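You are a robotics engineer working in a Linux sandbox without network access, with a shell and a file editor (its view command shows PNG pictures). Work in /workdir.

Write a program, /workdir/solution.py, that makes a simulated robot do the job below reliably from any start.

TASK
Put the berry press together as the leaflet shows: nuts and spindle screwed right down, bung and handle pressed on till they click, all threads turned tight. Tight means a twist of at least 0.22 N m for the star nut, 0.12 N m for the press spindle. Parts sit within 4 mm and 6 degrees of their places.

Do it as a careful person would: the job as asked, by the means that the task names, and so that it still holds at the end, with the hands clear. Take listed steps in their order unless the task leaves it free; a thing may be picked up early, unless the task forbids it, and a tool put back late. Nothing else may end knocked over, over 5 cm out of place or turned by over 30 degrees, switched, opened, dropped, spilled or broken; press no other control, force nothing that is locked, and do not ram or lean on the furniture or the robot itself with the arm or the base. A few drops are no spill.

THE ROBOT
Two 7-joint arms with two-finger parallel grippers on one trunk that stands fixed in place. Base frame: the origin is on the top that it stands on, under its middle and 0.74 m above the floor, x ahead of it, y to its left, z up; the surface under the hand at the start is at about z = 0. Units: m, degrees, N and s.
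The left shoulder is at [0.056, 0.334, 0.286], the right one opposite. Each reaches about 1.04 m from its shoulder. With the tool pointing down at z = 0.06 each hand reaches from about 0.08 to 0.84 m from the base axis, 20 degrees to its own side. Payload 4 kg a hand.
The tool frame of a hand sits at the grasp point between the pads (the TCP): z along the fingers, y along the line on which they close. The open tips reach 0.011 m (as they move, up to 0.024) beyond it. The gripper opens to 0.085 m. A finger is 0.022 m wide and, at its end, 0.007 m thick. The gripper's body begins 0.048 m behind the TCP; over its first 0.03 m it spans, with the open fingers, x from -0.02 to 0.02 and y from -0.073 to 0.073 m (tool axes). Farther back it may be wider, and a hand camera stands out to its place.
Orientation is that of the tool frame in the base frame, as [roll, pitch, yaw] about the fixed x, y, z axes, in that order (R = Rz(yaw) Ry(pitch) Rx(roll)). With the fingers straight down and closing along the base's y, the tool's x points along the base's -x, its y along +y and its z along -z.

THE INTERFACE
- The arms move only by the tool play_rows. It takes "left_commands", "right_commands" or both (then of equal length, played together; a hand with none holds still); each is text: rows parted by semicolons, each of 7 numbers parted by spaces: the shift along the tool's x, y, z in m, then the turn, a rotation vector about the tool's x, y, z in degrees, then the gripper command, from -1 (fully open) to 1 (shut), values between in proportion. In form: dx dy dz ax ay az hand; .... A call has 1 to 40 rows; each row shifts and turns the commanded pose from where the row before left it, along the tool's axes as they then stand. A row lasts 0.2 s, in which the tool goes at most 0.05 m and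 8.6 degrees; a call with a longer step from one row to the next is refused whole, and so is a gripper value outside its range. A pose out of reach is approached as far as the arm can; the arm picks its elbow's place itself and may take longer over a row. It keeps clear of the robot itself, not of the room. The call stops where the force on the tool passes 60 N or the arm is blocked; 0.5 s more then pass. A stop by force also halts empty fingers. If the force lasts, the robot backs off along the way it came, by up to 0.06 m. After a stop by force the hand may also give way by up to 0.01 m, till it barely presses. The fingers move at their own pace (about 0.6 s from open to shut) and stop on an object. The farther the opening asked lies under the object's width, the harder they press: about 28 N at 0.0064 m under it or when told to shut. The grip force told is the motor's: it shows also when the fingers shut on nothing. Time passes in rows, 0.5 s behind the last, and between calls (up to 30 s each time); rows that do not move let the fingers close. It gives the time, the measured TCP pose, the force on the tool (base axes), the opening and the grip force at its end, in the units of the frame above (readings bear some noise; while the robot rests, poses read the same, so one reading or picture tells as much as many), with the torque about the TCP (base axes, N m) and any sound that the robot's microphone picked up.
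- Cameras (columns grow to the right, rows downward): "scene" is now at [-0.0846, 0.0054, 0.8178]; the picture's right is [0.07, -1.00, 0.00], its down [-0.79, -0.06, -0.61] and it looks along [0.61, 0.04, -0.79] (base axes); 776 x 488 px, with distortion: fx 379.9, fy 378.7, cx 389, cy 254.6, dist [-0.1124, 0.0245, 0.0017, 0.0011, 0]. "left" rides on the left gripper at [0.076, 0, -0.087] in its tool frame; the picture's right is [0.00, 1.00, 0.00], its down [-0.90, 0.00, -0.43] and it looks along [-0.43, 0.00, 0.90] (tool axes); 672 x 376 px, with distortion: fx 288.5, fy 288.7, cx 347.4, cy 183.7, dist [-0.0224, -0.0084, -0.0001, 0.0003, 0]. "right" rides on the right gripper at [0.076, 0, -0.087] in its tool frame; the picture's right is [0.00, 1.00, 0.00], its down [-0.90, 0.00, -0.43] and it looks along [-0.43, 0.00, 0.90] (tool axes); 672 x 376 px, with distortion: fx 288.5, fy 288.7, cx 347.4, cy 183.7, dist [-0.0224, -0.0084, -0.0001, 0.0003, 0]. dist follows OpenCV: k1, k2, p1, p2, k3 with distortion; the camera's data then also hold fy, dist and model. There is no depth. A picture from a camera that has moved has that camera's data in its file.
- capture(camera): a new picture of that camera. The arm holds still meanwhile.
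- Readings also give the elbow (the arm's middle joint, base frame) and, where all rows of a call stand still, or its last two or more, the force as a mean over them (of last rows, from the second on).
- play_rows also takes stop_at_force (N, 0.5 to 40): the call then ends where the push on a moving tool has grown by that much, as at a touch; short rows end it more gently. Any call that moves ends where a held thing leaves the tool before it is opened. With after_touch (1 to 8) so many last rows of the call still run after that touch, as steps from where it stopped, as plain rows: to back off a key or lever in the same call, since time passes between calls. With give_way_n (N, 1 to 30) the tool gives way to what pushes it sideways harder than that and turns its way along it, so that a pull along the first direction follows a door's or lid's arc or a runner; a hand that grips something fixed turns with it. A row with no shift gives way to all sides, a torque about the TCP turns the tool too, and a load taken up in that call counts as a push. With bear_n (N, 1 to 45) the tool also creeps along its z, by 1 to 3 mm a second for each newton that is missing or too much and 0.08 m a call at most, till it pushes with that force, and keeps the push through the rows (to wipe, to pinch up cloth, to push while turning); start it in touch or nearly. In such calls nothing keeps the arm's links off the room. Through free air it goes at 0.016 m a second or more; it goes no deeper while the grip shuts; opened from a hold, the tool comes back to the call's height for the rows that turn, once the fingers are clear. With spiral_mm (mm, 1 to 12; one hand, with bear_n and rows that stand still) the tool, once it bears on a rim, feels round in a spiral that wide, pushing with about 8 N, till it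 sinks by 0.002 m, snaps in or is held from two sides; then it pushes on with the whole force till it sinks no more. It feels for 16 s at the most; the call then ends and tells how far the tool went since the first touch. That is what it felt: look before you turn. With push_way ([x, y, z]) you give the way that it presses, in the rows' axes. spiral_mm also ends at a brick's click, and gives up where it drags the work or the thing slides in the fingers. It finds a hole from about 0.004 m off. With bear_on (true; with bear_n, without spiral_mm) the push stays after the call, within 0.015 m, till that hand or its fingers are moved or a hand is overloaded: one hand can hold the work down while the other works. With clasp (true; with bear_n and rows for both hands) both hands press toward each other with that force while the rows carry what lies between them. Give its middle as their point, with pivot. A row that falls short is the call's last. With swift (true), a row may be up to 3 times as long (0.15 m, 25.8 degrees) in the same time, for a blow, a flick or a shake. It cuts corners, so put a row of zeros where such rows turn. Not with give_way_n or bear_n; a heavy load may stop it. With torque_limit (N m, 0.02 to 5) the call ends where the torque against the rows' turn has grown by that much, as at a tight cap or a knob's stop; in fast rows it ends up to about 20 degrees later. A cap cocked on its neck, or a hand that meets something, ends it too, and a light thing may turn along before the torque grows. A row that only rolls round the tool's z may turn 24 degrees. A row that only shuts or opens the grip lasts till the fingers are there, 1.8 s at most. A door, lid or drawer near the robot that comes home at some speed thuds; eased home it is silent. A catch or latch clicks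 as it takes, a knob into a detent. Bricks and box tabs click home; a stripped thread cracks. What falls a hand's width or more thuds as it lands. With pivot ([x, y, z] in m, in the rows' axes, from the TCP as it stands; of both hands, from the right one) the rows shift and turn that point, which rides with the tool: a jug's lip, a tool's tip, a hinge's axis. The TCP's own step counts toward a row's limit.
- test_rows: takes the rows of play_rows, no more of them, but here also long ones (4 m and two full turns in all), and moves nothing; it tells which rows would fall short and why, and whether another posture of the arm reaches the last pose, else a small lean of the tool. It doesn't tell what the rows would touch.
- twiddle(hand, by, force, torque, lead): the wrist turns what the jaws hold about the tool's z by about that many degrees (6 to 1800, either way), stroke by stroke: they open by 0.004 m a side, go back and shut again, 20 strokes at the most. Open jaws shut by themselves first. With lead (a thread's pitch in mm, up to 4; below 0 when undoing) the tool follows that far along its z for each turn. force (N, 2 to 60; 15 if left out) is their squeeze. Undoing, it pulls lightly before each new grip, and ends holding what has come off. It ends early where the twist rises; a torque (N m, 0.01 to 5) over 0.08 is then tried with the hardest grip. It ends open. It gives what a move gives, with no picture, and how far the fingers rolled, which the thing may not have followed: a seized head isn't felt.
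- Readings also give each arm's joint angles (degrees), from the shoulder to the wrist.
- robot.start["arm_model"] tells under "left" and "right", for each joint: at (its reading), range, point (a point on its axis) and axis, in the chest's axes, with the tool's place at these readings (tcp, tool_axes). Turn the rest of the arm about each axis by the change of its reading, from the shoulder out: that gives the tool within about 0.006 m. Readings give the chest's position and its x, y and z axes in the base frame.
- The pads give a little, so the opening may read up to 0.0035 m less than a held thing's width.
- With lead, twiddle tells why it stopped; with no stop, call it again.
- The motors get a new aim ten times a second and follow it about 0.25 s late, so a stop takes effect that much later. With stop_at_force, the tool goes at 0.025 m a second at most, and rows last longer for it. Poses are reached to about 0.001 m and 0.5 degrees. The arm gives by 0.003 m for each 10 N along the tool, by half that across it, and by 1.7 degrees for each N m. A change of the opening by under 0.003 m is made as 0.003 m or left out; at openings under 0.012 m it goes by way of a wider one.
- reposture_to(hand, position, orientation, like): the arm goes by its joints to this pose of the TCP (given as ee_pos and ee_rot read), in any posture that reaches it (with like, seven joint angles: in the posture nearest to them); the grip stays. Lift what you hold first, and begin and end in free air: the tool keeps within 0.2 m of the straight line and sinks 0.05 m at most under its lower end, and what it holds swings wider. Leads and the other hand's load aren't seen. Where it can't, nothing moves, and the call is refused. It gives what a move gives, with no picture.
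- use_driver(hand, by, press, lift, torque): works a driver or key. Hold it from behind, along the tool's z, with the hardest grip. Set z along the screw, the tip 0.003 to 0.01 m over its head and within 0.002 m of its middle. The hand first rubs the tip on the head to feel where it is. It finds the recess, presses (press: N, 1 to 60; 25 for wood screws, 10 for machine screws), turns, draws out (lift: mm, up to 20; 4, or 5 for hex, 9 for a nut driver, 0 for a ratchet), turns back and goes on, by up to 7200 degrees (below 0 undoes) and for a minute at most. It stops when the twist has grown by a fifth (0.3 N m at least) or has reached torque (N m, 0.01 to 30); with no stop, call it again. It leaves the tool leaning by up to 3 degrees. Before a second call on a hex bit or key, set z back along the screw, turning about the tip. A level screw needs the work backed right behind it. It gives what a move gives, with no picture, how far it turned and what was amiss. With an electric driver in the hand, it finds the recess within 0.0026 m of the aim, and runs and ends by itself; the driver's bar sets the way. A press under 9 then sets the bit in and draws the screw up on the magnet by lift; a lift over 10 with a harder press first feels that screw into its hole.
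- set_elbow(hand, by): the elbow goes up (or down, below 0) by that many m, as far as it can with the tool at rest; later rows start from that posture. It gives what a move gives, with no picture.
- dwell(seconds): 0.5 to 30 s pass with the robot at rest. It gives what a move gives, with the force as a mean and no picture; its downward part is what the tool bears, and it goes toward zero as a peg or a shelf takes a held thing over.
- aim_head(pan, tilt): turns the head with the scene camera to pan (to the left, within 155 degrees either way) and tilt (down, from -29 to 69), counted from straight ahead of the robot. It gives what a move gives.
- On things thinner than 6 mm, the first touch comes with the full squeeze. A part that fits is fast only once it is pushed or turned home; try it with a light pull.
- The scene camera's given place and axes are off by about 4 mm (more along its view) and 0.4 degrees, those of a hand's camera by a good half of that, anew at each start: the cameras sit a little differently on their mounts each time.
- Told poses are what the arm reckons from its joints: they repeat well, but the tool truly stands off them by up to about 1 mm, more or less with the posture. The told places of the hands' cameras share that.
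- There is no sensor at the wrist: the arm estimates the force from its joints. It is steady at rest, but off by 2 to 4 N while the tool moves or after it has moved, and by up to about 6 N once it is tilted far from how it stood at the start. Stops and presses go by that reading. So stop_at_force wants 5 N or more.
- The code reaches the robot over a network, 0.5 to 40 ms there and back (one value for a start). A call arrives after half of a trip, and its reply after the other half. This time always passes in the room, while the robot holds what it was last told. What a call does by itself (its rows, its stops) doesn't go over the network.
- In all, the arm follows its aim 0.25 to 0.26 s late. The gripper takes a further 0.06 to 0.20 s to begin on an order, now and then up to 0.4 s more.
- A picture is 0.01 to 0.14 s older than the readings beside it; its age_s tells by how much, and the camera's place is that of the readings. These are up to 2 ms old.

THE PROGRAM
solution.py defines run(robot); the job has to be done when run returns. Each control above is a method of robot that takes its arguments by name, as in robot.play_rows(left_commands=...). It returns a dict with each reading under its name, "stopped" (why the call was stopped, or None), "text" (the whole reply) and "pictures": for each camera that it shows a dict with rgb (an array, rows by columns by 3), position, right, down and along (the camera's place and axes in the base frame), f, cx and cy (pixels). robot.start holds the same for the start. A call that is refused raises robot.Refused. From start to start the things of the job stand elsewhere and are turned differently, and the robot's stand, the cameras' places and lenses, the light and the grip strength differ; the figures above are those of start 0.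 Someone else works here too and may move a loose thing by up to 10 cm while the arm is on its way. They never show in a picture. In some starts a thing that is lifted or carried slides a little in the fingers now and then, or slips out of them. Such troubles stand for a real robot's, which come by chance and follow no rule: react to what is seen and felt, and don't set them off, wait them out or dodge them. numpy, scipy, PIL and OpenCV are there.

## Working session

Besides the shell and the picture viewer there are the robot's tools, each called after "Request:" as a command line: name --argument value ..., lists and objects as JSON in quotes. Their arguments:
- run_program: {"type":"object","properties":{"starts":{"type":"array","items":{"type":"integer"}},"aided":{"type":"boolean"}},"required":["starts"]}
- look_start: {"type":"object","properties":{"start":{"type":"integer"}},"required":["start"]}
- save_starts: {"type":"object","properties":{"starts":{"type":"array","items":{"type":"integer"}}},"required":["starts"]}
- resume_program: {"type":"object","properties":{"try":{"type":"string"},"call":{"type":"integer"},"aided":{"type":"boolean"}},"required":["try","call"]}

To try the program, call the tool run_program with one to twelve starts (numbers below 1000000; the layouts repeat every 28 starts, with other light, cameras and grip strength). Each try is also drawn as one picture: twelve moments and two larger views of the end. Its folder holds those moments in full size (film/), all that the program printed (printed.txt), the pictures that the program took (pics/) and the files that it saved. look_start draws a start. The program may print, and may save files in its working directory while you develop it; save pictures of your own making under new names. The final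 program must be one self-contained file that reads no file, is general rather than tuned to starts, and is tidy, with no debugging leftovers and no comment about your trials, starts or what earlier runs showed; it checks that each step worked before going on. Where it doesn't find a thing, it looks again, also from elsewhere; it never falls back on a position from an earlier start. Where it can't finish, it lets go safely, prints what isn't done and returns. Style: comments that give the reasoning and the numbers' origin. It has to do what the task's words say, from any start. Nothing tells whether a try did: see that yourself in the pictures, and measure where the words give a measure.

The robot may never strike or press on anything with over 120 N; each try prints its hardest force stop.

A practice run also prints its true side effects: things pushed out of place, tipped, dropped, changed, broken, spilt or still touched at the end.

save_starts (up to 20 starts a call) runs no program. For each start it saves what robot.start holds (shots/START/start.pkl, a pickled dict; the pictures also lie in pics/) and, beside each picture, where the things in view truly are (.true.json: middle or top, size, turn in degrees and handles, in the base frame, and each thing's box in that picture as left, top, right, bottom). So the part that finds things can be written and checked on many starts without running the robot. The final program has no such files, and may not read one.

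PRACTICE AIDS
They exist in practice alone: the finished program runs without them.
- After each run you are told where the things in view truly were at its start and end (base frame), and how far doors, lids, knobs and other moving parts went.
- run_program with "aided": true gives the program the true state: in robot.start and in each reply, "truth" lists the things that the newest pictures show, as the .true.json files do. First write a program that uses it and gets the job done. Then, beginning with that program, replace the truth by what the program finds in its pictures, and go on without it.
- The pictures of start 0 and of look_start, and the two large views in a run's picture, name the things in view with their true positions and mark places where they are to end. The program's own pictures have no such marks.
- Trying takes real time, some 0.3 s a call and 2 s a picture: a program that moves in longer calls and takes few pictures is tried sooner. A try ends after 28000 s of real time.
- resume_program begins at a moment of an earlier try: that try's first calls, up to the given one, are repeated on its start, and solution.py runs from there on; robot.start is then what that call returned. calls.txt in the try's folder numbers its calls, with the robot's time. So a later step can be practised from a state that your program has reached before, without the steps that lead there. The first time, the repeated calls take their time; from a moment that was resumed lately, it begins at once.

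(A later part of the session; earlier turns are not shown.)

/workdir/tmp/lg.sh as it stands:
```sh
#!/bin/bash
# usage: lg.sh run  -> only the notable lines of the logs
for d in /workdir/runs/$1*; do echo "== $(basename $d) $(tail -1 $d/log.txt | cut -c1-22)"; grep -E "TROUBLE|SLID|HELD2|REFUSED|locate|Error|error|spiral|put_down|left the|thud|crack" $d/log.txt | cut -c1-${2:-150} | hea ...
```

```bash
cd /workdir && tmp/lg.sh 028 130 16; cat dev/hook.py | head -120
```

```text
== 028_start10 [  2090 #827 c 210] EN
[   209 # 89 c  95]   HELD2 bung 1.06 vs grip d [-0.5 -0.1  1.7] r [ -0.  -12.1   0.1] mid [ 370.3 -142.8  261.6] tilt 6 err [-0.7
[   209 # 89 c  95] TROUBLE in pass_over : it has slid in the fingers
[   230 #104 c  96]   HELD2 bung 1.04 vs grip d [ 0.2 -0.1  0.9] r [ -0.  -11.8   0.1] mid [253.8  75.7 171.7] tilt 43 err [-1.2  
[   278 #124 c  97]     play_rows {'bear_n': 8, 'spiral_mm': 4} [] p [519.9  20.3  84.5] F [4.  0.2 8.6] gap 16.3
[   291 #135 c  97] TROUBLE in press_home : it doesn't click
[   304 #142 c  98] TROUBLE in confirm : it doesn't lie as it was seen before
[   308 #143 c  98]   locate
[   394 #185 c 117]   HELD2 bung 1.13 vs grip d [ 2.1  0.4 -2.4] r [-0.   0.8 -0.1] mid [411.2 -13.1 213.3] tilt 66 err [-0.8 -0.1
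[   394 #185 c 117] TROUBLE in pass_over : it has slid in the fingers
[   408 #198 c 119]   HELD2 bung 1.09 vs grip d [ 2.6  0.4 -3. ] r [-0.   2.1 -0. ] mid [410.7 -13.2 213.3] tilt 67 err [-1.3 -1.2
[   554 #287 c 127]   held ram 0.09 SLID vs grip d [-0.1 -0.2 -0.1] r [ 0.2  0.8 -0. ] mid [309.4  -8.3 113.2] tilt 0 err [ 0.4 -0
[   583 #300 c 128]   HELD2 ram 0.14 vs grip d [-3.6 -0.2 17.3] r [ 0.1  4.3 -0.1] mid [307.7  -6.9  96.6] tilt 4 err [-1.3  1.1 1
[   614 #314 c 129]   held ram 0.19 SLID vs grip d [-0.1 -0.1 -0.1] r [ 0.3  1.4 -0. ] mid [566.6  83.5 242.3] tilt 1 err [ 0.6 -0
[   624 #319 c 130]   HELD2 ram 0.13 vs grip d [ 0.2 -0.2 -1.1] r [ 0.1  0.1 -0. ] mid [566.3  83.5 243. ] tilt 0 err [ 0.3 -0.5 3
[   634 #325 c 130]   held ram 0.39 SLID vs grip d [-0.2 -0.1 -0.2] r [ 0.3  1.6 -0. ] mid [567.2  83.4 170. ] tilt 2 err [ 0.2 -0
[   644 #331 c 131]   HELD2 ram 0.23 vs grip d [-7.2 -0.2 17.3] r [ 0.2  5.8 -0.2] mid [562.   84.2 152.6] tilt 6 err [-5.   0.2 1
== 028_start11 [  1524 #560 c 137] EN
[   177 # 75 c  65]   locate
[   263 #122 c  75]   HELD2 bung 0.92 vs grip d [ 0.  -0.3 -2.6] r [ 0.  -0.1 -0. ] mid [521.2 170.7 135. ] tilt 29 err [ 0.2 -1.3
[   304 #151 c  76] TROUBLE in press_home : it doesn't click
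[   334 #172 c  77] TROUBLE in press_home : it doesn't click
[   504 #274 c  95] TROUBLE in confirm : it doesn't lie as it was seen before
[   612 #323 c 113]     play_rows {'bear_n': 8, 'spiral_mm': 4} [] p [435.7  44.1 236.4] F [ 1.4 -0.5  1.1] gap 17.6
[   662 #350 c 117]     play_rows {'bear_n': 8, 'spiral_mm': 4} ['stopped in row 2 (left hand): it sank and bears '] p [517.5  61.
[   938 #402 c 119]   held star nut 0.50 SLID vs grip d [-1.3  0.1 -1.1] r [ 0.   0.4 -0.1] mid [689.9 269.2  69.9] tilt 1 err [-0
[   950 #408 c 120]   HELD2 star nut 0.47 vs grip d [-1.1  0.  -1.4] r [ 0. -0. -0.] mid [690.1 269.2  70.3] tilt 0 err [ 0.1 -0.8
[   968 #420 c 121]   held star nut 0.37 SLID vs grip d [-1.1 -0.  -1.4] r [ 0.   0.3 -0.1] mid [438.8  45.3 199.2] tilt 0 err [-1
[   976 #425 c 121]   HELD2 star nut 0.47 vs grip d [-1.2 -0.  -1.5] r [-0.  -4.5 -0.6] mid [438.5  45.5 199.1] tilt 5 err [-1.5 -
[   984 #428 c 122] TROUBLE in insert : it has slid in the fingers
[  1216 #466 c 127]   held spindle 0.39 SLID vs grip d [-1.1 -0.2 -0.8] r [ 0.  -0.1 -0.1] mid [404.1 389.8  76.2] tilt 75 err [ 2
[  1226 #471 c 127]   HELD2 spindle 0.71 vs grip d [-0.9 -0.2 -1.2] r [ 0.  -0.2 -0.1] mid [404.  389.8  76.6] tilt 75 err [ 2.  -
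[  1243 #478 c 128]   held spindle 0.33 SLID vs grip d [-1.  -0.1 -1.2] r [-0.  -0.6  0. ] mid [481.9 289.8 104.4] tilt 43 err [-2
[  1250 #482 c 128]   HELD2 spindle 0.74 vs grip d [-0.2  0.1 -2.8] r [ 0.  -0.4 -0.2] mid [482.9 290.8 105.3] tilt 43 err [-1.1 -
== 028_start13 [  1431 #509 c 151] EN
[   213 # 87 c  81]   put_down
[   269 #116 c  95]   HELD2 bung 1.31 vs grip d [-0.8  0.2 -0.9] r [0.  1.1 0.1] mid [ 415.1 -112.7  261.3] tilt 30 err [ 1.1 -2.7
[   312 #145 c  95] TROUBLE in press_home : it doesn't click
[   625 #319 c 130]     play_rows {'bear_n': 8, 'spiral_mm': 4} ['stopped in row 2 (left hand): it sank and bears '] p [500.7 -51.
[  1117 #403 c 137] TROUBLE in confirm : it doesn't lie as it was seen before
[  1117 #403 c 137]   locate
[  1172 #436 c 142]   HELD2 spindle 0.91 vs grip d [-0.4  0.4  1.8] r [0.1 0.8 0.4] mid [ 416.5 -270.   119.7] tilt 51 err [ 0.5 -
== 028_start14 [  1730 #614 c 197] EN
[   162 # 65 c  79]   locate
[   251 # 96 c  85]   put_down
[   301 #112 c 107] TROUBLE in confirm : it doesn't lie as it was seen before
[   358 #136 c 127]   HELD2 bung 1.19 vs grip d [ 0.   0.4 -1.6] r [ 0.1 -2.7 -0.1] mid [630.2 112.2 263.9] tilt 52 err [ 0.2  0.2
[   524 #237 c 134]     reposture_to {'hand': 'left', 'position': [0.38965986000791636, -0.04747231495781318, 0.28000192565752], '
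[   524 #237 c 134] TROUBLE in insert : it has left the fingers
[   524 #237 c 134]   locate
[   605 #271 c 139]     play_rows {'bear_n': 8, 'spiral_mm': 4} [] p [539.3  65.1 133.8] F [-1.4 -1.   6.8] gap 23.6
[   605 #271 c 139] TROUBLE in insert : it doesn't go in
[   616 #277 c 140]   HELD2 ram 0.93 vs grip d [0.2 0.1 3.1] r [-0.  -0.1  0. ] mid [538.4  65.2 232.2] tilt 0 err [0.4 0.2 1.2]
[   619 #278 c 140] TROUBLE in attempt : it has slid in the fingers
[   751 #342 c 161]     play_rows {'bear_n': 8, 'spiral_mm': 4} [] p [604.4 117.3 240.8] F [-0.6 -1.  -0.1] gap 17.7
[   778 #345 c 161]     play_rows {'bear_n': 8, 'spiral_mm': 4} [] p [604.  116.3 160.7] F [-9.4 -6.4  7.2] gap 17.7
[   778 #345 c 161] TROUBLE in insert : it doesn't go in
[   793 #352 c 161]   HELD2 sleeve 0.71 vs grip d [-1.1  0.4  6.4] r [-0.1 -1.2 -0.2] mid [608.2 120.6 251.1] tilt 2 err [ 1.2  0.
[   799 #354 c 161] TROUBLE in attempt : it has slid in the fingers
== 028_start4 [  1456 #526 c 142] EN
[    24 # 18 c   3]   locate
[    99 # 48 c  12]   locate
[   297 #133 c  83]   HELD2 bung 1.08 vs grip d [ 1.2 -0.5 -1.4] r [-0.  -0.9  0.1] mid [484.7 195.5 265.3] tilt 48 err [-0.3  1.5
[   317 #148 c  83]   held bung 0.28 SLID vs grip d [-0.6  0.1 -0.5] r [-0.1 -0.6 -0. ] mid [427.7 -43.8 214. ] tilt 1 err [-1.3  
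[   323 #152 c  84]   HELD2 bung 0.90 vs grip d [ 0.2  0.2 -6. ] r [-0.1  4.5  0. ] mid [428.9 -44.9 219.5] tilt 5 err [-0.1  0.1 
[   327 #154 c  84] TROUBLE in insert : it has slid in the fingers
[   619 #321 c 114]   held yoke 0.60 SLID vs grip d [ 1.3 -0.1  0.9] r [ 0.1 -0.  -0.1] mid [488.9   4.6 205.8] tilt 1 err [ 0.9 -
[   636 #329 c 115]   HELD2 yoke 0.72 vs grip d [ 0.4 -0.1  2.2] r [ 0.   0.5 -0.1] mid [488.3   5.2 204.6] tilt 0 err [ 0.3 -0.8 
[   661 #341 c 116]     play_rows {'bear_n': 8, 'spiral_mm': 4} ['stopped in row 2 (left hand): it sank and bears '] p [489.    2.
[  1174 #438 c 129]   HELD2 spindle 0.93 vs grip d [ 1.3 -0.2 -1.4] r [-0.2 -0.6  0.3] mid [ 371.4 -138.3  258.6] tilt 14 err [0.4
[  1399 #485 c 140]   put_down
== 028_start9 [  1547 #553 c 175] EN
[   198 # 89 c  79]   HELD2 bung 1.20 vs grip d [0.7 0.1 0.9] r [-0.3  0.2  0.5] mid [408.4 142.6 176.6] tilt 60 err [-1.6 -1.4 -1
[   230 #108 c  80]   held bung 1.04 SLID vs grip d [2.4 0.  1.6] r [ 0.2 -1.3  0. ] mid [598.5  96.4  71.1] tilt 1 err [-0.5 -0.6
[   240 #114 c  80]   HELD2 bung 1.04 vs grip d [ 3.6  0.1 -0.5] r [ 0.2 -0.6  0. ] mid [599.5  97.3  73.3] tilt 0 err [0.5 0.3 0.
[   468 #245 c 104] TROUBLE in confirm : it doesn't lie as it was seen before
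[   468 #245 c 104]   locate
[   586 #301 c 117]     play_rows {'bear_n': 8, 'spiral_mm': 4} [] p [517.   77.5 174.5] F [-9.8 -8.3  5.4] gap 30.0
[   608 #315 c 121]   put_down
[   870 #368 c 127]   put_down
[   896 #386 c 128]   held star nut 0.75 SLID vs grip d [-1.2  0.  -0.9] r [-0.   0.9  0. ] mid [458.6 -97.8  78.7] tilt 1 err [ 0
[   920 #397 c 129]   HELD2 star nut 0.73 vs grip d [-1.6  0.1 -0.3] r [-0. -0.  0.] mid [458.8 -97.5  78.2] tilt 0 err [ 0.8  0.5
[  1177 #433 c 140] TROUBLE in confirm : it doesn't lie as it was seen before
[  1177 #433 c 140]   locate
[  1259 #464 c 161]   HELD2 spindle 0.93 vs grip d [-0.5 -0.1 -1.1] r [-0.   1.3 -0.4] mid [380.7 174.8 249. ] tilt 33 err [ 0.7 -
[  1487 #512 c 172]   put_down


# ---- dev hook (not part of the final program)
import pickle as _pickle, time as _time, traceback as _tb, os as _os
_LOG = open("log.txt", "w"); _REC = []; _S = dict(clock=0.0, n=0, ov=0, truth=[])
np.set_printoptions(linewidth=200, suppress=True, precision=1)
def _log(*a):
    print(f"[{_S['clock']:6.0f} #{_S['n']:3d} c{_time.process_time():4.0f}]", *a, file=_LOG, flush=True)
def _slim(r):
    r = dict(r)
    if r.get("pictures"):
        r["pictures"] = {k: {**p, "rgb": cv2.imencode(".png", p["rgb"])[1]} for k, p in r["pictures"].items()}
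    return r
class _Robot:
    def __init__(s, robot):
        s.r, s.start, s.Refused = robot, robot.start, robot.Refused
        _REC.append(("start", {}, _slim(robot.start)))
    def __getattr__(s, name):
        def call(**k):
            _S["n"] += 1
            try:
                r = getattr(s.r, name)(**k)
            except s.Refused as e:
                _REC.append((name, k, str(e))); _log("REFUSED", name, np.array(k.get("position", 0)) * 1e3, e); raise
            _REC.append((name, k, _slim(r))); _S["clock"] = r.get("clock", _S["clock"])
            if r.get("truth") and name == "capture": _S["truth"] = r["truth"]
            extra = [l[:48] for l in r["text"].splitlines() if l.startswith(("heard", "stopped", "fingers rolled", "spiral", "felt"))]
            side = k.get("hand") or ("left" if "left_commands" in k else "right")
            if extra or name == "twiddle" or "bear_n" in k:
                _log("   ", name, {a: b for a, b in k.items() if not a.endswith("commands") and a not in ("like", "push_way")}, extra,
                     "p", np.array(r[side + "_ee_pos"]) * 1e3, "F", np.array(r[side + "_force"]), "gap", round(r[side + "_finger_gap"] * 1e3, 1))
            return r
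        return call
def _draw(view, items, tag, crop=True):
    c = view.project(apply(items[0][1], items[0][0].middle))[0]
    r = max(50, min(190, 0.75 * items[0][0].size * view.K[0, 0] / norm(view.T[:3, 3] - apply(items[0][1], items[0][0].middle)[0])))
    scale, o = 200 / r, c - r
    im = cv2.warpAffine(view.rgb[..., ::-1].copy(), np.c_[np.eye(2) * scale, -o * scale], (400, 400), flags=cv2.INTER_CUBIC)
    for k, (shape, T) in enumerate(items):
        P, D = view.edges(shape, T)
        for u, v in (view.project(apply(T, P)) - o) * scale:
            if abs(u) < 1e4 and abs(v) < 1e4: cv2.circle(im, (int(round(u)), int(round(v))), 1, [(0, 255, 0), (255, 255, 0), (255, 0, 255)][k % 3], -1)
    _S["ov"] += 1
    cv2.putText(im, f"{_S['ov']} #{_S['n']} {tag}", (4, 16), 0, 0.5, (0, 0, 255), 2)
    cv2.imwrite(f"ov{_S['ov']:03d}.jpg", im)
def _err(thing, T):
    key = {"bung": "outlet bung", "base": "press base"}.get(thing.name, thing.name)
    m = apply(T, thing.shape.middle)[0]
    c = [np.array(t["centre"]) for t in _S["truth"] if key in t["name"] and "centre" in t]
    return f"mid {m * 1e3} tilt {angle(T[:3, 2], Z):.0f}" + (f" err {(m - min(c, key=lambda c: norm(c - m))) * 1e3}" if c else "")
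def _delta(A, B):
    D = inverse(A) @ B
    return f"d {(B[:3, 3] - A[:3, 3]) * 1e3} r {Rotation.from_matrix(B[:3, :3] @ A[:3, :3].T).as_rotvec(degrees=True)}"
def _wrap(owner, name, after=None, before=None):
    f = owner[name] if isinstance(owner, dict) else getattr(owner, name)
    def g(*a, **k):
        m = before(*a, **k) if before else None
        try:
            r = f(*a, **k)
        except Trouble as e:
            if not getattr(e, "told", 0): e.told = 1; _log("TROUBLE in", name, ":", e)
            raise
        if after:
            try: after(r, m, *a, **k)
            except Exception: _log("hook error", _tb.format_exc())
        return r
    owner.__setitem__(name, g) if isinstance(owner, dict) else setattr(owner, name, g)
_G = globals()
def _a_search(r, m, room, thing, views, centre, radius):
    _log(f"  search {thing.name} r{radius:.2f} n{len(views)} -> {r[0]:.2f}", _err(thing, r[1]) if r[1] is not None else "")
    _S["views"] = views
_wrap(_G, "search", _a_search)
def _a_support(r, m, thing, T, views, others=()): _S["sup"] = r; _S["sups"] = _S.get("sups", [])[-30:] + [(r, T, views)]
_wrap(_G, "support", _a_support)
def _a_held(r, m, hand, views):
    _log(f"  HELD2 {hand.load.name} {r[0]:.2f} vs grip", _delta(inverse(hand.grip.T) @ hand.grip.contact, r[1] @ hand.grip.contact), _err(hand.load, hand.T @ r[1]))
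    for view in views: _draw(view, [(hand.load.shape, hand.T @ r[1])], f"held2 {r[0]:.2f}")
_wrap(_G, "fit_held", _a_held)
def _a_track(r, m, hand, view):
    sc, T, _ = _S["sups"][0]
    _log(f"  held {hand.load.name} {sc:.2f} {'SLID' if r is None else ''} vs grip", _delta(inverse(hand.grip.T) @ hand.grip.contact, inverse(hand.T) @ T @ hand.grip.contact), _err(hand.load, T))
    _draw(view, [(hand.load.shape, T)], f"held {sc:.2f}")
_wrap(_G, "track_held", _a_track, lambda *a: _S.update(sups=[]))
def _a_seated(r, m, room, part, views):
    o = part.offset(r[1])
    _log(f"  seated {part.name} n{len(views)} {r[0]:.2f} off {o[0] * 1e3:.1f} {o[1] * 1e3:.1f} {o[2]:.1f}", _err(part, r[1]))
    _draw(views[-1], [(part.shape, r[1])], f"seated {r[0]:.2f}")
_wrap(_G, "fit_seated", _a_seated)
_wrap(_G, "fit_mount", lambda r, m, views, things=(): _log("  mount", views[0].hand.side, _delta(MOUNT, r)))
def _b_confirm(s, hand, part): _S["sups"] = []; return part.T
def _a_confirm(r, m, s, hand, part):
    sc, T, views = _S["sups"][0]
    _log(f"  confirm {part.name} {sc:.2f}", _delta(m @ pose(p=part.shape.middle), part.T @ pose(p=part.shape.middle)), _err(part, part.T))
    _draw(views[0], [(part.shape, part.T)], f"confirm {sc:.2f}")
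_wrap(Job, "confirm", _a_confirm, _b_confirm)
def _b_press(s, hand, view): return s.press.T
def _a_press(r, m, s, hand, view):
    _log(f"  press {_S['sup']:.2f}", _delta(m, s.press.T), "at", s.press.T[:3, 3] * 1e3)
    _draw(view, [(s.press.shape, s.press.T)], f"press {_S['sup']:.2f}")
_wrap(Job, "refit_press", _a_press, _b_press)
def _a_pick(r, m, hands, part, *a):
    _log("  pick", part.name, r and (r[0].side, round(r[2].width * 1e3), r[2].T[:3, 3] * 1e3, r[2].T[:3, 2], "lean", round(angle((part.T @ r[1] @ r[2].T)[:3, 2], -Z))))
_wrap(_G, "picking", _a_pick)
_wrap(Hand, "close_on", lambda r, m, s, part, grip: _log(f"  closed {s.side} {s.gap * 1e3:.1f} of {grip.width * 1e3:.0f}"))
def _a_insert(r, m, s, hand, plan):
    o = hand.load.offset(hand.T @ hand.hold); _log(f"  inserted off {o[0] * 1e3:.1f} {(o[1] - hand.load.touch) * 1e3:.1f} {o[2]:.1f} cost {plan[0]:.0f}")
_wrap(Job, "insert", _a_insert)
for _n in "pass_over put_down locate press_home screw_home survey finish".split():
    _wrap(Job, _n, None, lambda *a, _n=_n: _log(" ", _n))
_STATES = {}
def _b_attempt(s, part):
    _log("ATTEMPT", part.name)
    K = {v: k for k, v in _G.items() if isinstance(v, Kind)}
    _STATES[_S["n"]] = dict(things=[(t.name, K[t.kind], t.T, getattr(t, "last", None)) for t in s.room.ground[1:] + s.room.things], todo=len(s.todo),
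        mounts=[h.mount for h in s.hands], loads=[h.load and (h.grip.T, h.grip.contact, h.grip.width, h.hold) for h in s.hands])
    _pickle.dump(_STATES, open("states.pkl", "wb"))
_wrap(Job, "attempt", None, _b_attempt)
_wrap(Job, "verify", lambda r, m, s, part, views: _log("DONE", part.name))
_run = run
def run(robot):
```

```bash
cd /workdir && sed -n '/ATTEMPT ram/,/DONE ram/p' runs/028_start10/log.txt | cut -c1-185 | head -60; echo; sed -n '/ATTEMPT ram/,/DONE sleeve/p' runs/028_start14/log.txt | cut -c1-185 | head -60
```

```text
[   539 #277 c 125] ATTEMPT ram
[   539 #277 c 126]   pick ram ('left', 24, array([ 0. ,  0. , 73.6]), array([ 0.,  0., -1.]), 'lean', 0)
[   545 #281 c 127]   search ram r0.01 n1 -> 0.96 mid [309.1  -7.9  53.7] tilt 0 err [ 0.1  0.1 -1.3]
[   545 #281 c 127]   confirm ram 1.00 d [-0.6 -1.   0.5] r [0.3 0.3 0.2] mid [309.2  -8.   54.2] tilt 0 err [ 0.2  0.  -0.8]
[   550 #284 c 127]   closed left 24.1 of 24
[   554 #287 c 127]   held ram 0.09 SLID vs grip d [-0.1 -0.2 -0.1] r [ 0.2  0.8 -0. ] mid [309.4  -8.3 113.2] tilt 0 err [ 0.4 -0.3 33.2]
[   583 #300 c 128]   HELD2 ram 0.14 vs grip d [-3.6 -0.2 17.3] r [ 0.1  4.3 -0.1] mid [307.7  -6.9  96.6] tilt 4 err [-1.3  1.1 15.6]
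[   614 #314 c 129]   held ram 0.19 SLID vs grip d [-0.1 -0.1 -0.1] r [ 0.3  1.4 -0. ] mid [566.6  83.5 242.3] tilt 1 err [ 0.6 -0.5 32.3]
[   624 #319 c 130]   HELD2 ram 0.13 vs grip d [ 0.2 -0.2 -1.1] r [ 0.1  0.1 -0. ] mid [566.3  83.5 243. ] tilt 0 err [ 0.3 -0.5 34. ]
[   630 #322 c 130]   press 0.77 d [-0.   0.2 -0. ] r [-0.  -0.  -0.1] at [566.6  83.6  -0.7]
[   634 #325 c 130]   held ram 0.39 SLID vs grip d [-0.2 -0.1 -0.2] r [ 0.3  1.6 -0. ] mid [567.2  83.4 170. ] tilt 2 err [ 0.2 -0.6 33. ]
[   644 #331 c 131]   HELD2 ram 0.23 vs grip d [-7.2 -0.2 17.3] r [ 0.2  5.8 -0.2] mid [562.   84.2 152.6] tilt 6 err [-5.   0.2 15.6]
[   654 #335 c 131]   press 0.79 d [ 0.1 -0.1 -0. ] r [-0. -0.  0.] at [566.6  83.5  -0.7]
[   660 #337 c 131]     play_rows {'stop_at_force': 7} ['stopped in row 23 (left hand): the force on the '] p [567.1  84.  158.5] F [-2.4  0.5  0.2] gap 23.5
[   677 #338 c 131]     play_rows {'bear_n': 8, 'spiral_mm': 4} [] p [566.5  84.  156.3] F [0.7 1.9 5.6] gap 23.5
[   677 #338 c 131] TROUBLE in insert : it doesn't go in
[   682 #339 c 131] ATTEMPT ram
[   692 #347 c 132]   HELD2 ram 0.20 vs grip d [-2.4 -0.1 17.4] r [ 0.   3.8 -0. ] mid [563.4  82.9 220.7] tilt 4 err [-0.6 -0.1 13.7]
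[   701 #354 c 132]   held ram 0.22 SLID vs grip d [-0.2 -0.1 -0.1] r [ 0.1  1.1 -0. ] mid [566.4  83.2 241.6] tilt 1 err [ 0.4  0.2 30.6]
[   709 #359 c 133]   HELD2 ram 0.22 vs grip d [-2.1 -0.  17.2] r [0.  3.3 0. ] mid [565.4  83.2 224.3] tilt 3 err [-0.6  0.2 13.3]
[   716 #362 c 133]   press 0.76 d [-0.3 -0.2 -0. ] r [-0.  -0.   0.1] at [566.3  83.2  -0.7]
[   720 #365 c 133]   held ram 0.38 SLID vs grip d [-0.2 -0.1 -0.2] r [-0.   1.2  0. ] mid [566.7  83.8 171.5] tilt 2 err [ 0.7 -0.2 30.5]
[   730 #371 c 133]   HELD2 ram 0.36 vs grip d [-1.4 -0.1 16.9] r [ 0.1  1.7 -0.2] mid [565.9  83.9 154.5] tilt 2 err [-0.1 -0.1 13.5]
[   739 #375 c 134]   press 0.85 d [ 0.   0.1 -0. ] r [-0. -0.  0.] at [566.3  83.4  -0.7]
[   746 #377 c 134]     play_rows {'stop_at_force': 7} ['stopped in row 24 (left hand): the force on the '] p [566.5  83.1 156.2] F [-1.5  1.2  1. ] gap 23.5
[   763 #378 c 134]     play_rows {'bear_n': 8, 'spiral_mm': 4} [] p [567.7  82.5 153.8] F [0.  1.1 5.9] gap 23.5
[   763 #378 c 134] TROUBLE in insert : it doesn't go in
[   768 #379 c 134] ATTEMPT ram
[   777 #386 c 134]   HELD2 ram 0.32 vs grip d [-0.5 -0.1 16.6] r [ 0.1  0.6 -0.1] mid [566.6  83.9 221.8] tilt 1 err [ 0.6 -0.1 11.8]
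[   786 #393 c 135]   held ram 0.22 SLID vs grip d [ 0.1 -0.1  0. ] r [-0.   1.5 -0. ] mid [566.3  83.3 241.6] tilt 2 err [ 1.3 -0.7 27.6]
[   794 #398 c 135]   HELD2 ram 0.33 vs grip d [ 5.  -0.2 18.3] r [ 0.1 -4.1 -0.4] mid [568.9  83.2 223.5] tilt 4 err [ 3.9 -0.8  9.5]
[   800 #401 c 135]   press 0.79 d [-0.  -0.6 -0. ] r [-0.  -0.  -0.1] at [566.3  82.7  -0.7]
[   805 #404 c 136]   held ram 0.47  vs grip d [ 0.  -0.1  0. ] r [ 0.1  2.  -0. ] mid [567.   82.9 170.3] tilt 2 err [ 1.  -0.1 28.3]
[   805 #404 c 136]   press 0.87 d [ 0.1  0.3 -0. ] r [ 0.  -0.  -0.2] at [566.4  83.   -0.7]
[   812 #406 c 136]     play_rows {'stop_at_force': 7} ['stopped in row 24 (left hand): the force on the '] p [566.8  83.  154.4] F [-0.3  0.9 -0.4] gap 23.5
[   829 #407 c 136]     play_rows {'bear_n': 8, 'spiral_mm': 4} [] p [567.7  83.6 152. ] F [-2.6  0.2  6.1] gap 23.5
[   829 #407 c 136] TROUBLE in insert : it doesn't go in
[   834 #408 c 136] ATTEMPT ram
[   842 #415 c 136]   HELD2 ram 0.33 vs grip d [ 8.4 -0.5 18.2] r [ 0.2 -5.4 -0. ] mid [573.   85.1 220.8] tilt 7 err [ 6.  -0.9  7.8]
[   850 #422 c 136]   held ram 0.32 SLID vs grip d [ 0.2 -0.1  0.1] r [ 0.1  3.6 -0. ] mid [567.   82.8 241.8] tilt 2 err [ 2.  -0.2 25.8]
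[   856 #427 c 137]   HELD2 ram 0.33 vs grip d [ 0.2 -0.2 15.6] r [ 0.1  2.6 -0. ] mid [566.2  83.  226.3] tilt 1 err [ 1.2 -0.  10.3]
[   862 #430 c 137]   press 0.76 d [-0.1  0.5 -0. ] r [-0.  -0.   0.2] at [566.4  83.5  -0.7]
[   867 #433 c 137]   held ram 0.40  vs grip d [ 0.4 -0.1  0.3] r [ 0.1  3.5 -0. ] mid [566.5  83.9 169.5] tilt 2 err [ 2.5 -0.1 26.5]
[   867 #433 c 137]   press 0.77 d [-0.3 -0.1 -0. ] r [-0.  -0.   0.2] at [566.1  83.3  -0.7]
[   873 #435 c 137]     play_rows {'stop_at_force': 7} ['stopped in row 26 (left hand): the force on the '] p [565.2  83.1 152.3] F [-0.3  1.4 -0.8] gap 23.5
[   891 #436 c 137]     play_rows {'bear_n': 8, 'spiral_mm': 4} [] p [566.1  83.7 150.6] F [-2.2  1.2  5.8] gap 23.5
[   891 #436 c 137] TROUBLE in insert : it doesn't go in
[   896 #437 c 137] ATTEMPT ram
[   903 #443 c 138]   HELD2 ram 0.39 vs grip d [ 4.8 -0.2 16.1] r [ 0.1 -0.5 -0. ] mid [566.6  84.6 221.6] tilt 4 err [ 3.6 -0.4  8.6]
[   911 #450 c 138]   held ram 0.29 SLID vs grip d [ 0.6 -0.1  0.5] r [ 0.1  4.3 -0. ] mid [566.5  84.1 241.4] tilt 1 err [ 2.5  0.1 24.4]
[   918 #454 c 138]   HELD2 ram 0.41 vs grip d [ 4.7 -0.2 16.3] r [ 0.1 -0.4 -0. ] mid [567.6  83.9 225.3] tilt 4 err [ 3.6 -0.1  8.3]
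[   924 #457 c 139] TROUBLE in insert : it has slid in the fingers
[   925 #458 c 139] ATTEMPT ram
[   926 #460 c 139]   held ram 0.54  vs grip d [ 4.7 -0.2 16.4] r [ 0.  -0.5 -0. ] mid [567.7  83.2 245.8] tilt 4 err [3.7 0.2 7.8]
[   929 #464 c 139]   held ram 0.64  vs grip d [ 4.7 -0.2 16.4] r [-0.1 -0.3 -0. ] mid [565.7  83.2 241.7] tilt 0 err [ 3.7 -0.8  8.7]
[   929 #464 c 139]   press 0.76 d [-0.5 -0.2  0. ] r [ 0.  -0.   0.5] at [565.5  83.2  -0.7]
[   934 #467 c 139]   held ram 0.64  vs grip d [ 4.7 -0.2 16.4] r [-0.  -0.3 -0. ] mid [565.3  83.3 170. ] tilt 0 err [ 3.3 -0.7  8. ]
[   934 #467 c 139]   press 0.76 d [-0.2 -0.   0. ] r [ 0.  -0.   0.2] at [565.3  83.1  -0.7]
[   943 #469 c 139]     play_rows {'stop_at_force': 7} ['stopped in row 35 (left hand): the force on the '] p [560.6  82.8 150.9] F [-0.7  1.3 -0.1] gap 23.5
[   960 #470 c 139]     play_rows {'bear_n': 8, 'spiral_mm': 4} [] p [560.8  82.7 149.2] F [-0.8  1.1  7.3] gap 23.5

[   507 #225 c 133] ATTEMPT ram
[   507 #225 c 134]   pick ram ('left', 24, array([ 0. ,  0. , 73.6]), array([ 0.,  0., -1.]), 'lean', 0)
[   513 #230 c 134]   search ram r0.01 n1 -> 1.03 mid [330.7 -64.3  53.6] tilt 0 err [-0.3 -0.3 -1.4]
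[   513 #230 c 134]   confirm ram 1.11 d [-0.6 -1.   0.4] r [-0.   0.5  0. ] mid [331.  -64.3  54.4] tilt 1 err [-0.  -0.3 -0.6]
[   518 #233 c 134]   closed left 23.9 of 24
[   522 #236 c 134]   held ram 0.89  vs grip d [-0.7 -0.  -0.6] r [ 0.1  0.7 -0. ] mid [329.9 -64.7 114.6] tilt 0 err [-0.1  0.3 -0.4]
[   524 #237 c 134]     reposture_to {'hand': 'left', 'position': [0.38965986000791636, -0.04747231495781318, 0.28000192565752], 'orientation': [-179.97083266227915, 0.5080091792010855,
[   524 #237 c 134] TROUBLE in insert : it has left the fingers
[   524 #237 c 134] ATTEMPT ram
[   524 #237 c 134]   locate
[   549 #249 c 137]   search ram r0.19 n3 -> 1.13 mid [360.9 -63.4  54. ] tilt 0 err [ 0.9  0.6 -1. ]
[   549 #249 c 138]   pick ram ('right', 24, array([ 0. ,  0. , 77.1]), array([ 0.,  0., -1.]), 'lean', 0)
[   556 #253 c 138]   search ram r0.01 n1 -> 1.07 mid [361.1 -63.3  53.7] tilt 0 err [ 1.1  0.7 -1.3]
[   556 #253 c 138]   confirm ram 1.08 d [ 0.4 -0.2  0.3] r [0.4 0.2 0. ] mid [361.2 -63.5  54.4] tilt 0 err [ 1.2  0.5 -0.6]
[   561 #256 c 138]   closed right 23.9 of 24
[   565 #259 c 139]   held ram 0.93  vs grip d [ 0. -0.  0.] r [ 0.1 -0.2 -0. ] mid [361.4 -64.2 114.1] tilt 0 err [ 0.4 -0.2  0.1]
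[   574 #265 c 139]   held ram 0.96  vs grip d [ 0.1 -0.   0. ] r [ 0.1 -0.1 -0. ] mid [537.9  63.9 241.8] tilt 0 err [ 0.9 -0.1 -0.2]
[   574 #265 c 139]   press 0.81 d [ 0.5  0.4 -0. ] r [ 0.   0.  -0.4] at [538.5  64.6  -0.9]
[   578 #268 c 139]   held ram 0.97  vs grip d [ 0.1  0.  -0. ] r [ 0.  -0.1  0. ] mid [539.1  64.5 169.7] tilt 0 err [ 0.1  0.5 -0.3]
[   578 #268 c 139]   press 0.92 d [-0.1 -0.5 -0. ] r [ 0.   0.  -0.3] at [538.4  64.1  -0.9]
[   588 #270 c 139]     play_rows {'stop_at_force': 7} ['stopped in row 37 (right hand): the force on the'] p [538.9  64.9 133.9] F [-0.2  2.5  0.8] gap 23.6
[   605 #271 c 139]     play_rows {'bear_n': 8, 'spiral_mm': 4} [] p [539.3  65.1 133.8] F [-1.4 -1.   6.8] gap 23.6
[   605 #271 c 139] TROUBLE in insert : it doesn't go in
[   611 #272 c 139] ATTEMPT ram
[   616 #277 c 140]   HELD2 ram 0.93 vs grip d [0.2 0.1 3.1] r [-0.  -0.1  0. ] mid [538.4  65.2 232.2] tilt 0 err [0.4 0.2 1.2]
[   619 #278 c 140] TROUBLE in attempt : it has slid in the fingers
[   620 #279 c 140] ATTEMPT ram
[   621 #281 c 140]   held ram 0.95  vs grip d [0.8 0.  3.6] r [-0.  -0.6 -0. ] mid [538.8  64.9 242.9] tilt 0 err [ 0.8 -0.1  0.9]
[   624 #285 c 140]   held ram 0.96  vs grip d [ 0.8 -0.   3.6] r [-0.  -0.6 -0. ] mid [538.4  64.1 241.7] tilt 0 err [0.4 0.1 0.7]
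[   624 #285 c 140]   press 0.85 d [ 0.2  0.  -0. ] r [ 0.  -0.   0.1] at [538.6  64.1  -0.9]
[   629 #288 c 140]   held ram 0.97  vs grip d [ 0.8 -0.   3.6] r [-0.1 -0.6 -0. ] mid [538.5  64.1 170.1] tilt 0 err [ 0.5 -0.9  1.1]
[   629 #288 c 141]   press 0.91 d [-0.1 -0.2 -0. ] r [ 0.   0.  -0.2] at [538.5  63.9  -0.9]
[   638 #290 c 141]     play_rows {'stop_at_force': 7} ['stopped in row 38 (right hand): the force on the'] p [538.6  64.7 134. ] F [-1.   2.1  0.8] gap 23.6
[   638 #290 c 141]   inserted off 0.8 1.7 0.1 cost 30
[   644 #295 c 141]   seated ram n1 0.94 off 0.6 0.2 0.5 mid [539.1  63.7  97.2] tilt 0 err [ 1.1  0.7 -0.8]
[   644 #295 c 141] DONE ram
[   644 #295 c 141] ATTEMPT sleeve
[   644 #295 c 151]   pick sleeve ('left', 19, array([  0. ,   0. , 140.9]), array([ 0.,  0., -1.]), 'lean', 0)
[   663 #301 c 151]   search sleeve r0.01 n1 -> 1.10 mid [591.6 303.1  74. ] tilt 0 err [ 0.6  0.1 -1. ]
[   663 #301 c 151]   confirm sleeve 1.10 d [0.4 0.2 0. ] r [-0.2  0.  -0. ] mid [591.5 302.9  73.9] tilt 0 err [ 0.5 -0.1 -1.1]
[   668 #304 c 151]   closed left 17.7 of 19
[   672 #307 c 151]   held sleeve 1.15  vs grip d [ 0.1 -0.   0.1] r [-0.  -0.1 -0. ] mid [591.2 303.1 133.2] tilt 0 err [ 0.2  0.1 -1.8]
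[   676 #311 c 151]   held sleeve 0.76  vs grip d [ 0.1 -0.   0.1] r [ 0.  -0.1  0. ] mid [471.1  12.  262.1] tilt 0 err [ 0.1  0.  -1.9]
[   676 #311 c 152]   press 1.02 d [-0.6 -0.6  0. ] r [-0.  -0.   0.3] at [538.   63.3  -0.9]
[   679 #314 c 152]   held sleeve 0.80  vs grip d [0.1 0.  0.1] r [ 0.  -0.1  0. ] mid [471.1  10.4 254.2] tilt 0 err [ 0.1 -0.6 -1.8]
[   679 #314 c 152]   press 1.03 d [0.2 0.1 0. ] r [-0.  -0.   0.1] at [538.2  63.4  -0.9]
[   699 #318 c 152]     play_rows {'stop_at_force': 7} ['stopped in row 7 (left hand): the force on the t'] p [470.8  11.8 157. ] F [1.5 0.1 2.4] gap 17.7
[   699 #318 c 152]   inserted off 1.1 -1.0 0.2 cost 66
[   704 #322 c 152]   seated sleeve n1 1.09 off 0.7 -0.2 0.5 mid [470.9  11.9  82.8] tilt 0 err [-0.1 -0.1 -1.2]
[   704 #322 c 152] DONE sleeve
```

```bash
cd /workdir && sed -n 1,271p src/s4_vision.py
```

```text
# ---------------------------------------------------------------------------------------------------
# Seeing.

# Paints as (ln R/G, ln B/G), which doesn't change with the brightness. Glare turns red into pink.
PAINTS = {"green": [(0.0, -0.2)], "grey": [(0.11, -0.11)], "wood": [(0.24, -0.36), (0.38, -0.46), (0.5, -0.6)],
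          "red": [(0.33, -0.1), (0.6, -0.13), (1.0, -0.2)], "yellow": [(0.33, -0.9), (0.37, -1.3)]}


def sample(image, uv):
    """The image's values at pixel places, interpolated; 0 outside."""
    places = uv.reshape(-1, 2).astype(np.float32)
    rows = np.resize(places, (len(places) // 1024 + 1, 1024, 2))  # remap takes no more than 32767 rows
    values = cv2.remap(image, rows, None, cv2.INTER_LINEAR)
    return values.reshape((-1,) + image.shape[2:])[:len(places)].reshape(uv.shape[:-1] + image.shape[2:])


class View:
    """One picture, freed of its lens distortion, and where it was taken."""

    def __init__(self, picture, hand=None):
        # cx and cy count from the first pixel's corner, OpenCV from its middle.
        self.K = np.array([[picture["f"], 0, picture["cx"] - 0.5], [0, picture["fy"], picture["cy"] - 0.5], [0, 0, 1]])
        size = picture["rgb"].shape[1::-1]
        maps = cv2.initUndistortRectifyMap(self.K, np.array(picture["dist"], float), None, self.K, size, cv2.CV_32FC1)
        self.rgb = cv2.remap(picture["rgb"], *maps, cv2.INTER_CUBIC, borderMode=cv2.BORDER_REPLICATE)
        self.hand, self.own, self.cache = hand, [], {}
        self.free = np.zeros(size[::-1], np.uint8)  # the pixels that aren't taken up by the hand itself
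        self.free[2:-2, 2:-2] = 1
        if hand is None:
            axes = Rotation.from_matrix(np.c_[picture["right"], picture["down"], picture["along"]])
            self.tool = pose(axes.as_matrix(), picture["position"])
            return
        self.tool = hand.T
        self.own = hand.shapes()
        for solid in (s for shape, _ in self.own for s in shape.solids):
            local = apply(inverse(hand.mount), solid.surface(0.02))
            if local[:, 2].min() > 0.01:
                cv2.fillConvexPoly(self.free, cv2.convexHull(self.pixels(local).astype(np.int32)), 0)
        self.free = cv2.erode(self.free, np.ones((5, 5), np.uint8))

    @property
    def T(self):
        return self.tool @ self.hand.mount if self.hand else self.tool

    def pixels(self, local):
        """Where points given in the camera's frame show."""
        return local[..., :2] / np.maximum(local[..., 2:], 1e-3) * self.K.diagonal()[:2] + self.K[:2, 2]

    def project(self, points):
        return self.pixels(apply(inverse(self.T), points))

    def across(self, local, directions):
        """Unit vectors in the picture at right angles to edges given in the camera's frame."""
        return unit(self.pixels(local + 1e-4 * directions) - self.pixels(local))[..., ::-1] * (-1, 1)

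    def cached(self, key, make):
        if key not in self.cache:
            self.cache[key] = make()
        return self.cache[key]

    @property
    def tone(self):
        """The picture with its shadows lifted a little, since the fingers and several parts are black."""
        return self.cached("tone", lambda: cv2.GaussianBlur(255 * (self.rgb / np.float32(255)) ** 0.7, (0, 0), 0.6))

    def grain(self, blur):
        """Per pixel (cos 2a, sin 2a, free) of the gradient's direction a, fading to 0 where there is no edge."""
        def make():
            dx, dy = (cv2.Sobel(self.tone, cv2.CV_32F, *order) / 8 for order in ((1, 0), (0, 1)))
            xx, yy, xy = (cv2.GaussianBlur((a * b).sum(2), (0, 0), blur) for a, b in ((dx, dx), (dy, dy), (dx, dy)))
            total = xx + yy + 25 / math.sqrt(blur)  # the picture's noise gives about a fifth of this
            return np.dstack([(xx - yy) / total, 2 * xy / total, np.ones_like(xx)]) * self.free[..., None]
        return self.cached(("grain", blur), make)

    def paint(self, colour):
        """Per pixel, how likely it has that paint."""
        def make():
            logs = np.log(cv2.GaussianBlur(self.rgb.astype(np.float32), (0, 0), 0.8) + 2)
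            u, v = logs[..., 0] - logs[..., 1], logs[..., 2] - logs[..., 1]
            odds = {name: sum(((u - a) ** 2 + (v - b) ** 2 + 0.004) ** -3 for a, b in shades)
                    for name, shades in PAINTS.items()}
            return odds[colour] / sum(odds.values()) * self.free
        return self.cached(colour, make)

    def nearest_edges(self, uv, across, reach):
        """For each place, how far along `across` the likeliest edge lies (px), and a weight for it."""
        offsets = np.arange(-2 * reach - 2, 2 * reach + 3) / 2
        along = across[:, ::-1] * (-1, 1)
        strips = (uv[:, None, None] + across[:, None, None] * offsets[:, None, None]
                  + along[:, None, None] * np.array([-1.5, -0.5, 0.5, 1.5])[:, None])
        profile = sample(self.tone, strips).mean(2)
        slope = norm(profile[:, 2:] - profile[:, :-2])
        before, here, after = slope[:, :-2], slope[:, 1:-1], slope[:, 2:]
        merit = (here >= before) * (here > after) * here / (here + 15) * np.exp(-0.5 * (offsets[2:-2] / (0.6 * reach)) ** 2)
        best = np.arange(len(uv)), merit.argmax(1)
        before, here, after = before[best], here[best], after[best]
        vertex = np.clip(0.25 * (before - after) / np.minimum(before - 2 * here + after, -1e-6), -0.25, 0.25)
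        return offsets[2:-2][best[1]] + vertex, (merit[best] > 0) * here ** 2 / (here ** 2 + 100)

    def edges(self, shape, T, others=()):
        """The edges of a shape at pose T that this picture shows, in the shape's frame."""
        points, directions = shape.edges(apply(inverse(T), self.T[:3, 3])[0])
        uv = self.project(apply(T, points))
        shown, own = ((uv > 6) & (uv < np.subtract(self.free.shape[::-1], 7))).all(1), self.own
        if norm(apply(T, shape.middle)[0] - self.tool[:3, 3]) > shape.size / 2 + 0.03:  # it lies beyond the fingers
            shown, own = shown & (sample(self.free, uv) > 0), []
        for other, at in [*own, *others]:
            local = inverse(at)
            shown[shown] = ~other.hides(apply(local @ T, points[shown]), apply(local, self.T[:3, 3])[0], 1.0 * MM)
        return points[shown], directions[shown]


def align(sights, spread, start=np.zeros(6), reaches=(6, 4, 3, 2, 2)):
    """The small shift and turn (see nudge) that lays model edges on those of the pictures.

    A sight is (view, A, points, directions), where A takes the nudged points into the camera's frame.
    `spread` is the error expected beforehand in each of the six. Edges are sought ever closer (`reaches`, px).
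    """
    v = np.array(start, float)
    for reach in reaches:
        rows, wanted, weights = [np.zeros((0, 6))], [[]], [[]]
        for view, A, points, directions in (s for s in sights if len(s[2])):
            moved = apply(nudge(v), points)
            local = apply(A, moved)
            uv, across = view.pixels(local), view.across(local, directions @ (A @ nudge(v))[:3, :3].T)
            offset, weight = view.nearest_edges(uv, across, reach)
            pull = across * view.K.diagonal()[:2] / local[:, 2:]
            pull = np.c_[pull, -(pull * local[:, :2]).sum(1) / local[:, 2]] @ A[:3, :3]
            rows.append(np.c_[pull, np.cross(moved - v[:3], pull)])
            wanted.append(offset)
            weights.append(weight / max(4, len(weight) / 40))  # the points of an edge share their errors
        J, wanted, weights = map(np.concatenate, (rows, wanted, weights))
        change = np.zeros(6)
        for scale in (1.0, 0.4, 0.3, 0.3):  # Cauchy weights leave out stray edges
            w = weights / (1 + ((wanted - J @ change) / (scale * reach)) ** 2)
            change = np.linalg.solve(J.T * w @ J + np.diag(spread ** -2.0), J.T * w @ wanted - v / spread ** 2)
        v += change
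    return v


def spread_of(shift_mm, turn_degrees):
    return np.r_[np.broadcast_to(shift_mm, 3) * MM, np.radians(np.broadcast_to(turn_degrees, 3))]


def refine(shape, T, views, spread, others=(), reaches=(6, 4, 3, 2, 2), frame=None):
    """The pose near T that fits the pictures best. `spread` counts in `frame`, else level about the shape's middle."""
    frame = pose(p=apply(T, shape.middle)[0]) if frame is None else frame
    inner, sights = inverse(frame) @ T, []
    for view in views:
        points, directions = view.edges(shape, T, others)
        sights.append((view, inverse(view.T) @ frame, apply(inner, points), directions @ inner[:3, :3].T))
    return frame @ nudge(align(sights, spread, reaches=reaches)) @ inner


def agreement(grain, across):
    """1 where the picture has an edge that runs as the model's does, 0 on plain or cluttered ground."""
    return grain[..., 0] * (across[..., 0] ** 2 - across[..., 1] ** 2) + grain[..., 1] * 2 * across.prod(-1)


def balance(offsets, across):
    """Weights for edge points that favour rare directions, so that one long straight edge proves little."""
    outward = across * np.sign((offsets * across).sum(1))[:, None]
    crowd = np.exp(8 * (outward @ outward.T - 1)).sum(1) ** -0.7
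    return crowd / crowd.mean()


def paint_factor(kind, T, views):
    """For poses T, 1 where most of the thing's body shows its paint, down to 0.2 where none does."""
    if not kind.colour:
        return np.ones(T.shape[:-2])
    places = [view.project(apply(T, kind.painted)) for view in views]
    painted = sum(sample(view.paint(kind.colour), uv).sum(-1) for view, uv in zip(views, places))
    seen = sum(sample(view.free, uv).sum(-1) for view, uv in zip(views, places))
    return np.minimum(1, 0.2 + 1.3 * (painted + 1) / (seen + 2))


def support(thing, T, views, others=()):
    """How well the pictures bear out a thing at pose T: about 1 where it is, and under 0.5 elsewhere."""
    total, counts = 0.0, []
    for view in views:
        points, directions = view.edges(thing.shape, T, others)
        counts.append(len(points))
        if len(points):
            A = inverse(view.T) @ T
            local = apply(A, points)
            uv, across = view.pixels(local), view.across(local, directions @ A[:3, :3].T)
            offset, _ = view.nearest_edges(uv, across, 2)
            found = agreement(sample(view.grain(0.8), uv + across * offset[:, None]), across) / (1 + (offset / 1.2) ** 4)
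            total += found @ balance(uv - uv.mean(0), across)
    count = max(sum(counts), 1.6 * max(counts) * (len(views) > 1)) + 20  # one picture out of several proves less
    return total / count * paint_factor(thing.kind, T, views) / thing.kind.clear


# Directions spread evenly over the sphere, about 13 degrees apart, for which outlines are kept.
_height = np.linspace(-0.996, 0.996, 240)
BEARINGS = np.einsum("nij,nj->ni", turn(Z, 137.508 * np.arange(240)), np.outer(np.sqrt(1 - _height ** 2), X) + np.outer(_height, Z))


@functools.lru_cache(None)
def outline(kind, bearing):
    """48 of the edge points that show from one of the BEARINGS, with their directions."""
    shape, way = kind.shape, BEARINGS[bearing]
    edges = np.stack(shape.edges(shape.middle + way * max(0.35, 2 * shape.size)))
    share = balance(edges[0] - shape.middle, unit(np.cross(edges[1], way))).cumsum()
    return edges[:, np.searchsorted(share, (np.arange(48) + 0.5) / 48 * share[-1])]


def candidates(kind, views, spots, attitudes, count):
    """The poses, some mm or a turn apart, whose outline fits the pictures best with the thing on one of `spots`."""
    shape, found = kind.shape, []
    cells = np.floor(spots[:, :2] / max(0.06, 8 * kind.grain))
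    for cell in np.unique(cells, axis=0):
        here = spots[(cells == cell).all(1)]
        total, seen = 0, 20.0 * len(views)  # so that what shows in few of the pictures counts for less
        for view in views:
            A = inverse(view.T) @ shifted(attitudes, here.mean(0))
            bearings = (inverse(A)[:, :3, 3] - shape.middle) @ BEARINGS.T
            points, directions = np.stack([outline(kind, b) for b in bearings.argmax(1)], 1)
            local = apply(A, points)
            across = view.across(local, directions @ np.swapaxes(A[:, :3, :3], 1, 2))
            moves = (here - here.mean(0)) @ view.T[:3, :3]
            blur = round(0.45 * kind.grain * view.K[0, 0] / norm(local.mean((0, 1))))
            grain = sample(view.grain(min(max(blur, 1), 5)), view.pixels(local + moves[:, None, None]))
            total, seen = total + agreement(grain, across).sum(-1), seen + grain[..., 2].sum(-1)
        scores = total / seen
        i, j = np.unravel_index(np.argsort(-scores, axis=None)[:300], scores.shape)
        poses = shifted(attitudes[j], here[i])
        found += zip(scores[i, j] * paint_factor(kind, poses, views), poses)
    kept = []
    for score, T in sorted(found, key=lambda f: -f[0]):
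        if len(kept) < count and all(apart(kind, T, other) > 3 * kind.grain for other in kept):
            kept.append(T)
    return kept


def apart(kind, A, B):
    """How far the thing's corners move between two poses, its symmetries aside."""
    corners = np.array(list(itertools.product(*zip(kind.shape.low, kind.shape.high))))
    return norm(apply(A @ kind.symmetries, corners) - apply(B, corners)).max(1).min()


def pad_edges():
    """The edges of the open pads that their own camera sees, in the tool frame (measured from its pictures)."""
    lines = [((8.9, 43.7, 12), (8.9, 48.7, 12)), ((7.2, 42.7, 12), (-6.8, 42.7, 12)),
             ((-10.6, 42.7, 2), (-10.6, 42.7, -21)), ((11, 44.7, -25.3), (11, 48.7, -25.3)),
             ((11, 49.7, 2), (11, 49.7, -23))]
    found = [Solid.line(*(np.array(ends) * (1, side, 1) * MM), 1.2 * MM) for ends in lines for side in (1, -1)]
    return [np.concatenate(part) for part in zip(*found)]


def fit_mount(views, things=()):
    """Where a hand's camera truly sits: by the open pads in its pictures, and by things whose places are known."""
    mount, (points, directions) = views[0].hand.mount, pad_edges()
    A, start = inverse(MOUNT), np.zeros(6)
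    if things:
        change = inverse(mount) @ MOUNT
        start = np.r_[change[:3, 3], Rotation.from_matrix(change[:3, :3]).as_rotvec()]
    points, directions = apply(A, points), directions @ A[:3, :3].T
    if not things:  # the camera may be some mm off, which is more than the edges lie apart
        shifts = np.mgrid[-5:5.1:0.5, -5:5.1:0.5, -4:4.1:2].reshape(3, -1).T * MM
        uv, across = views[0].pixels(points + shifts[:, None]), views[0].across(points, directions)
        slope = norm(sum(sample(view.tone, uv + across) - sample(view.tone, uv - across) for view in views)) / len(views)
        start[:3] = shifts[(slope / (slope + 20)).sum(1).argmax()]
    sights = [(view, np.eye(4), points, directions) for view in views]
    for view, thing in itertools.product(views, things):
        points, directions = view.edges(thing.shape, thing.T)
        B = A @ inverse(view.tool) @ thing.T
        sights.append((view, np.eye(4), apply(B, points), directions @ B[:3, :3].T))
    return MOUNT @ inverse(nudge(align(sights, spread_of(2, 0.25), start, (3, 2, 2))))
```

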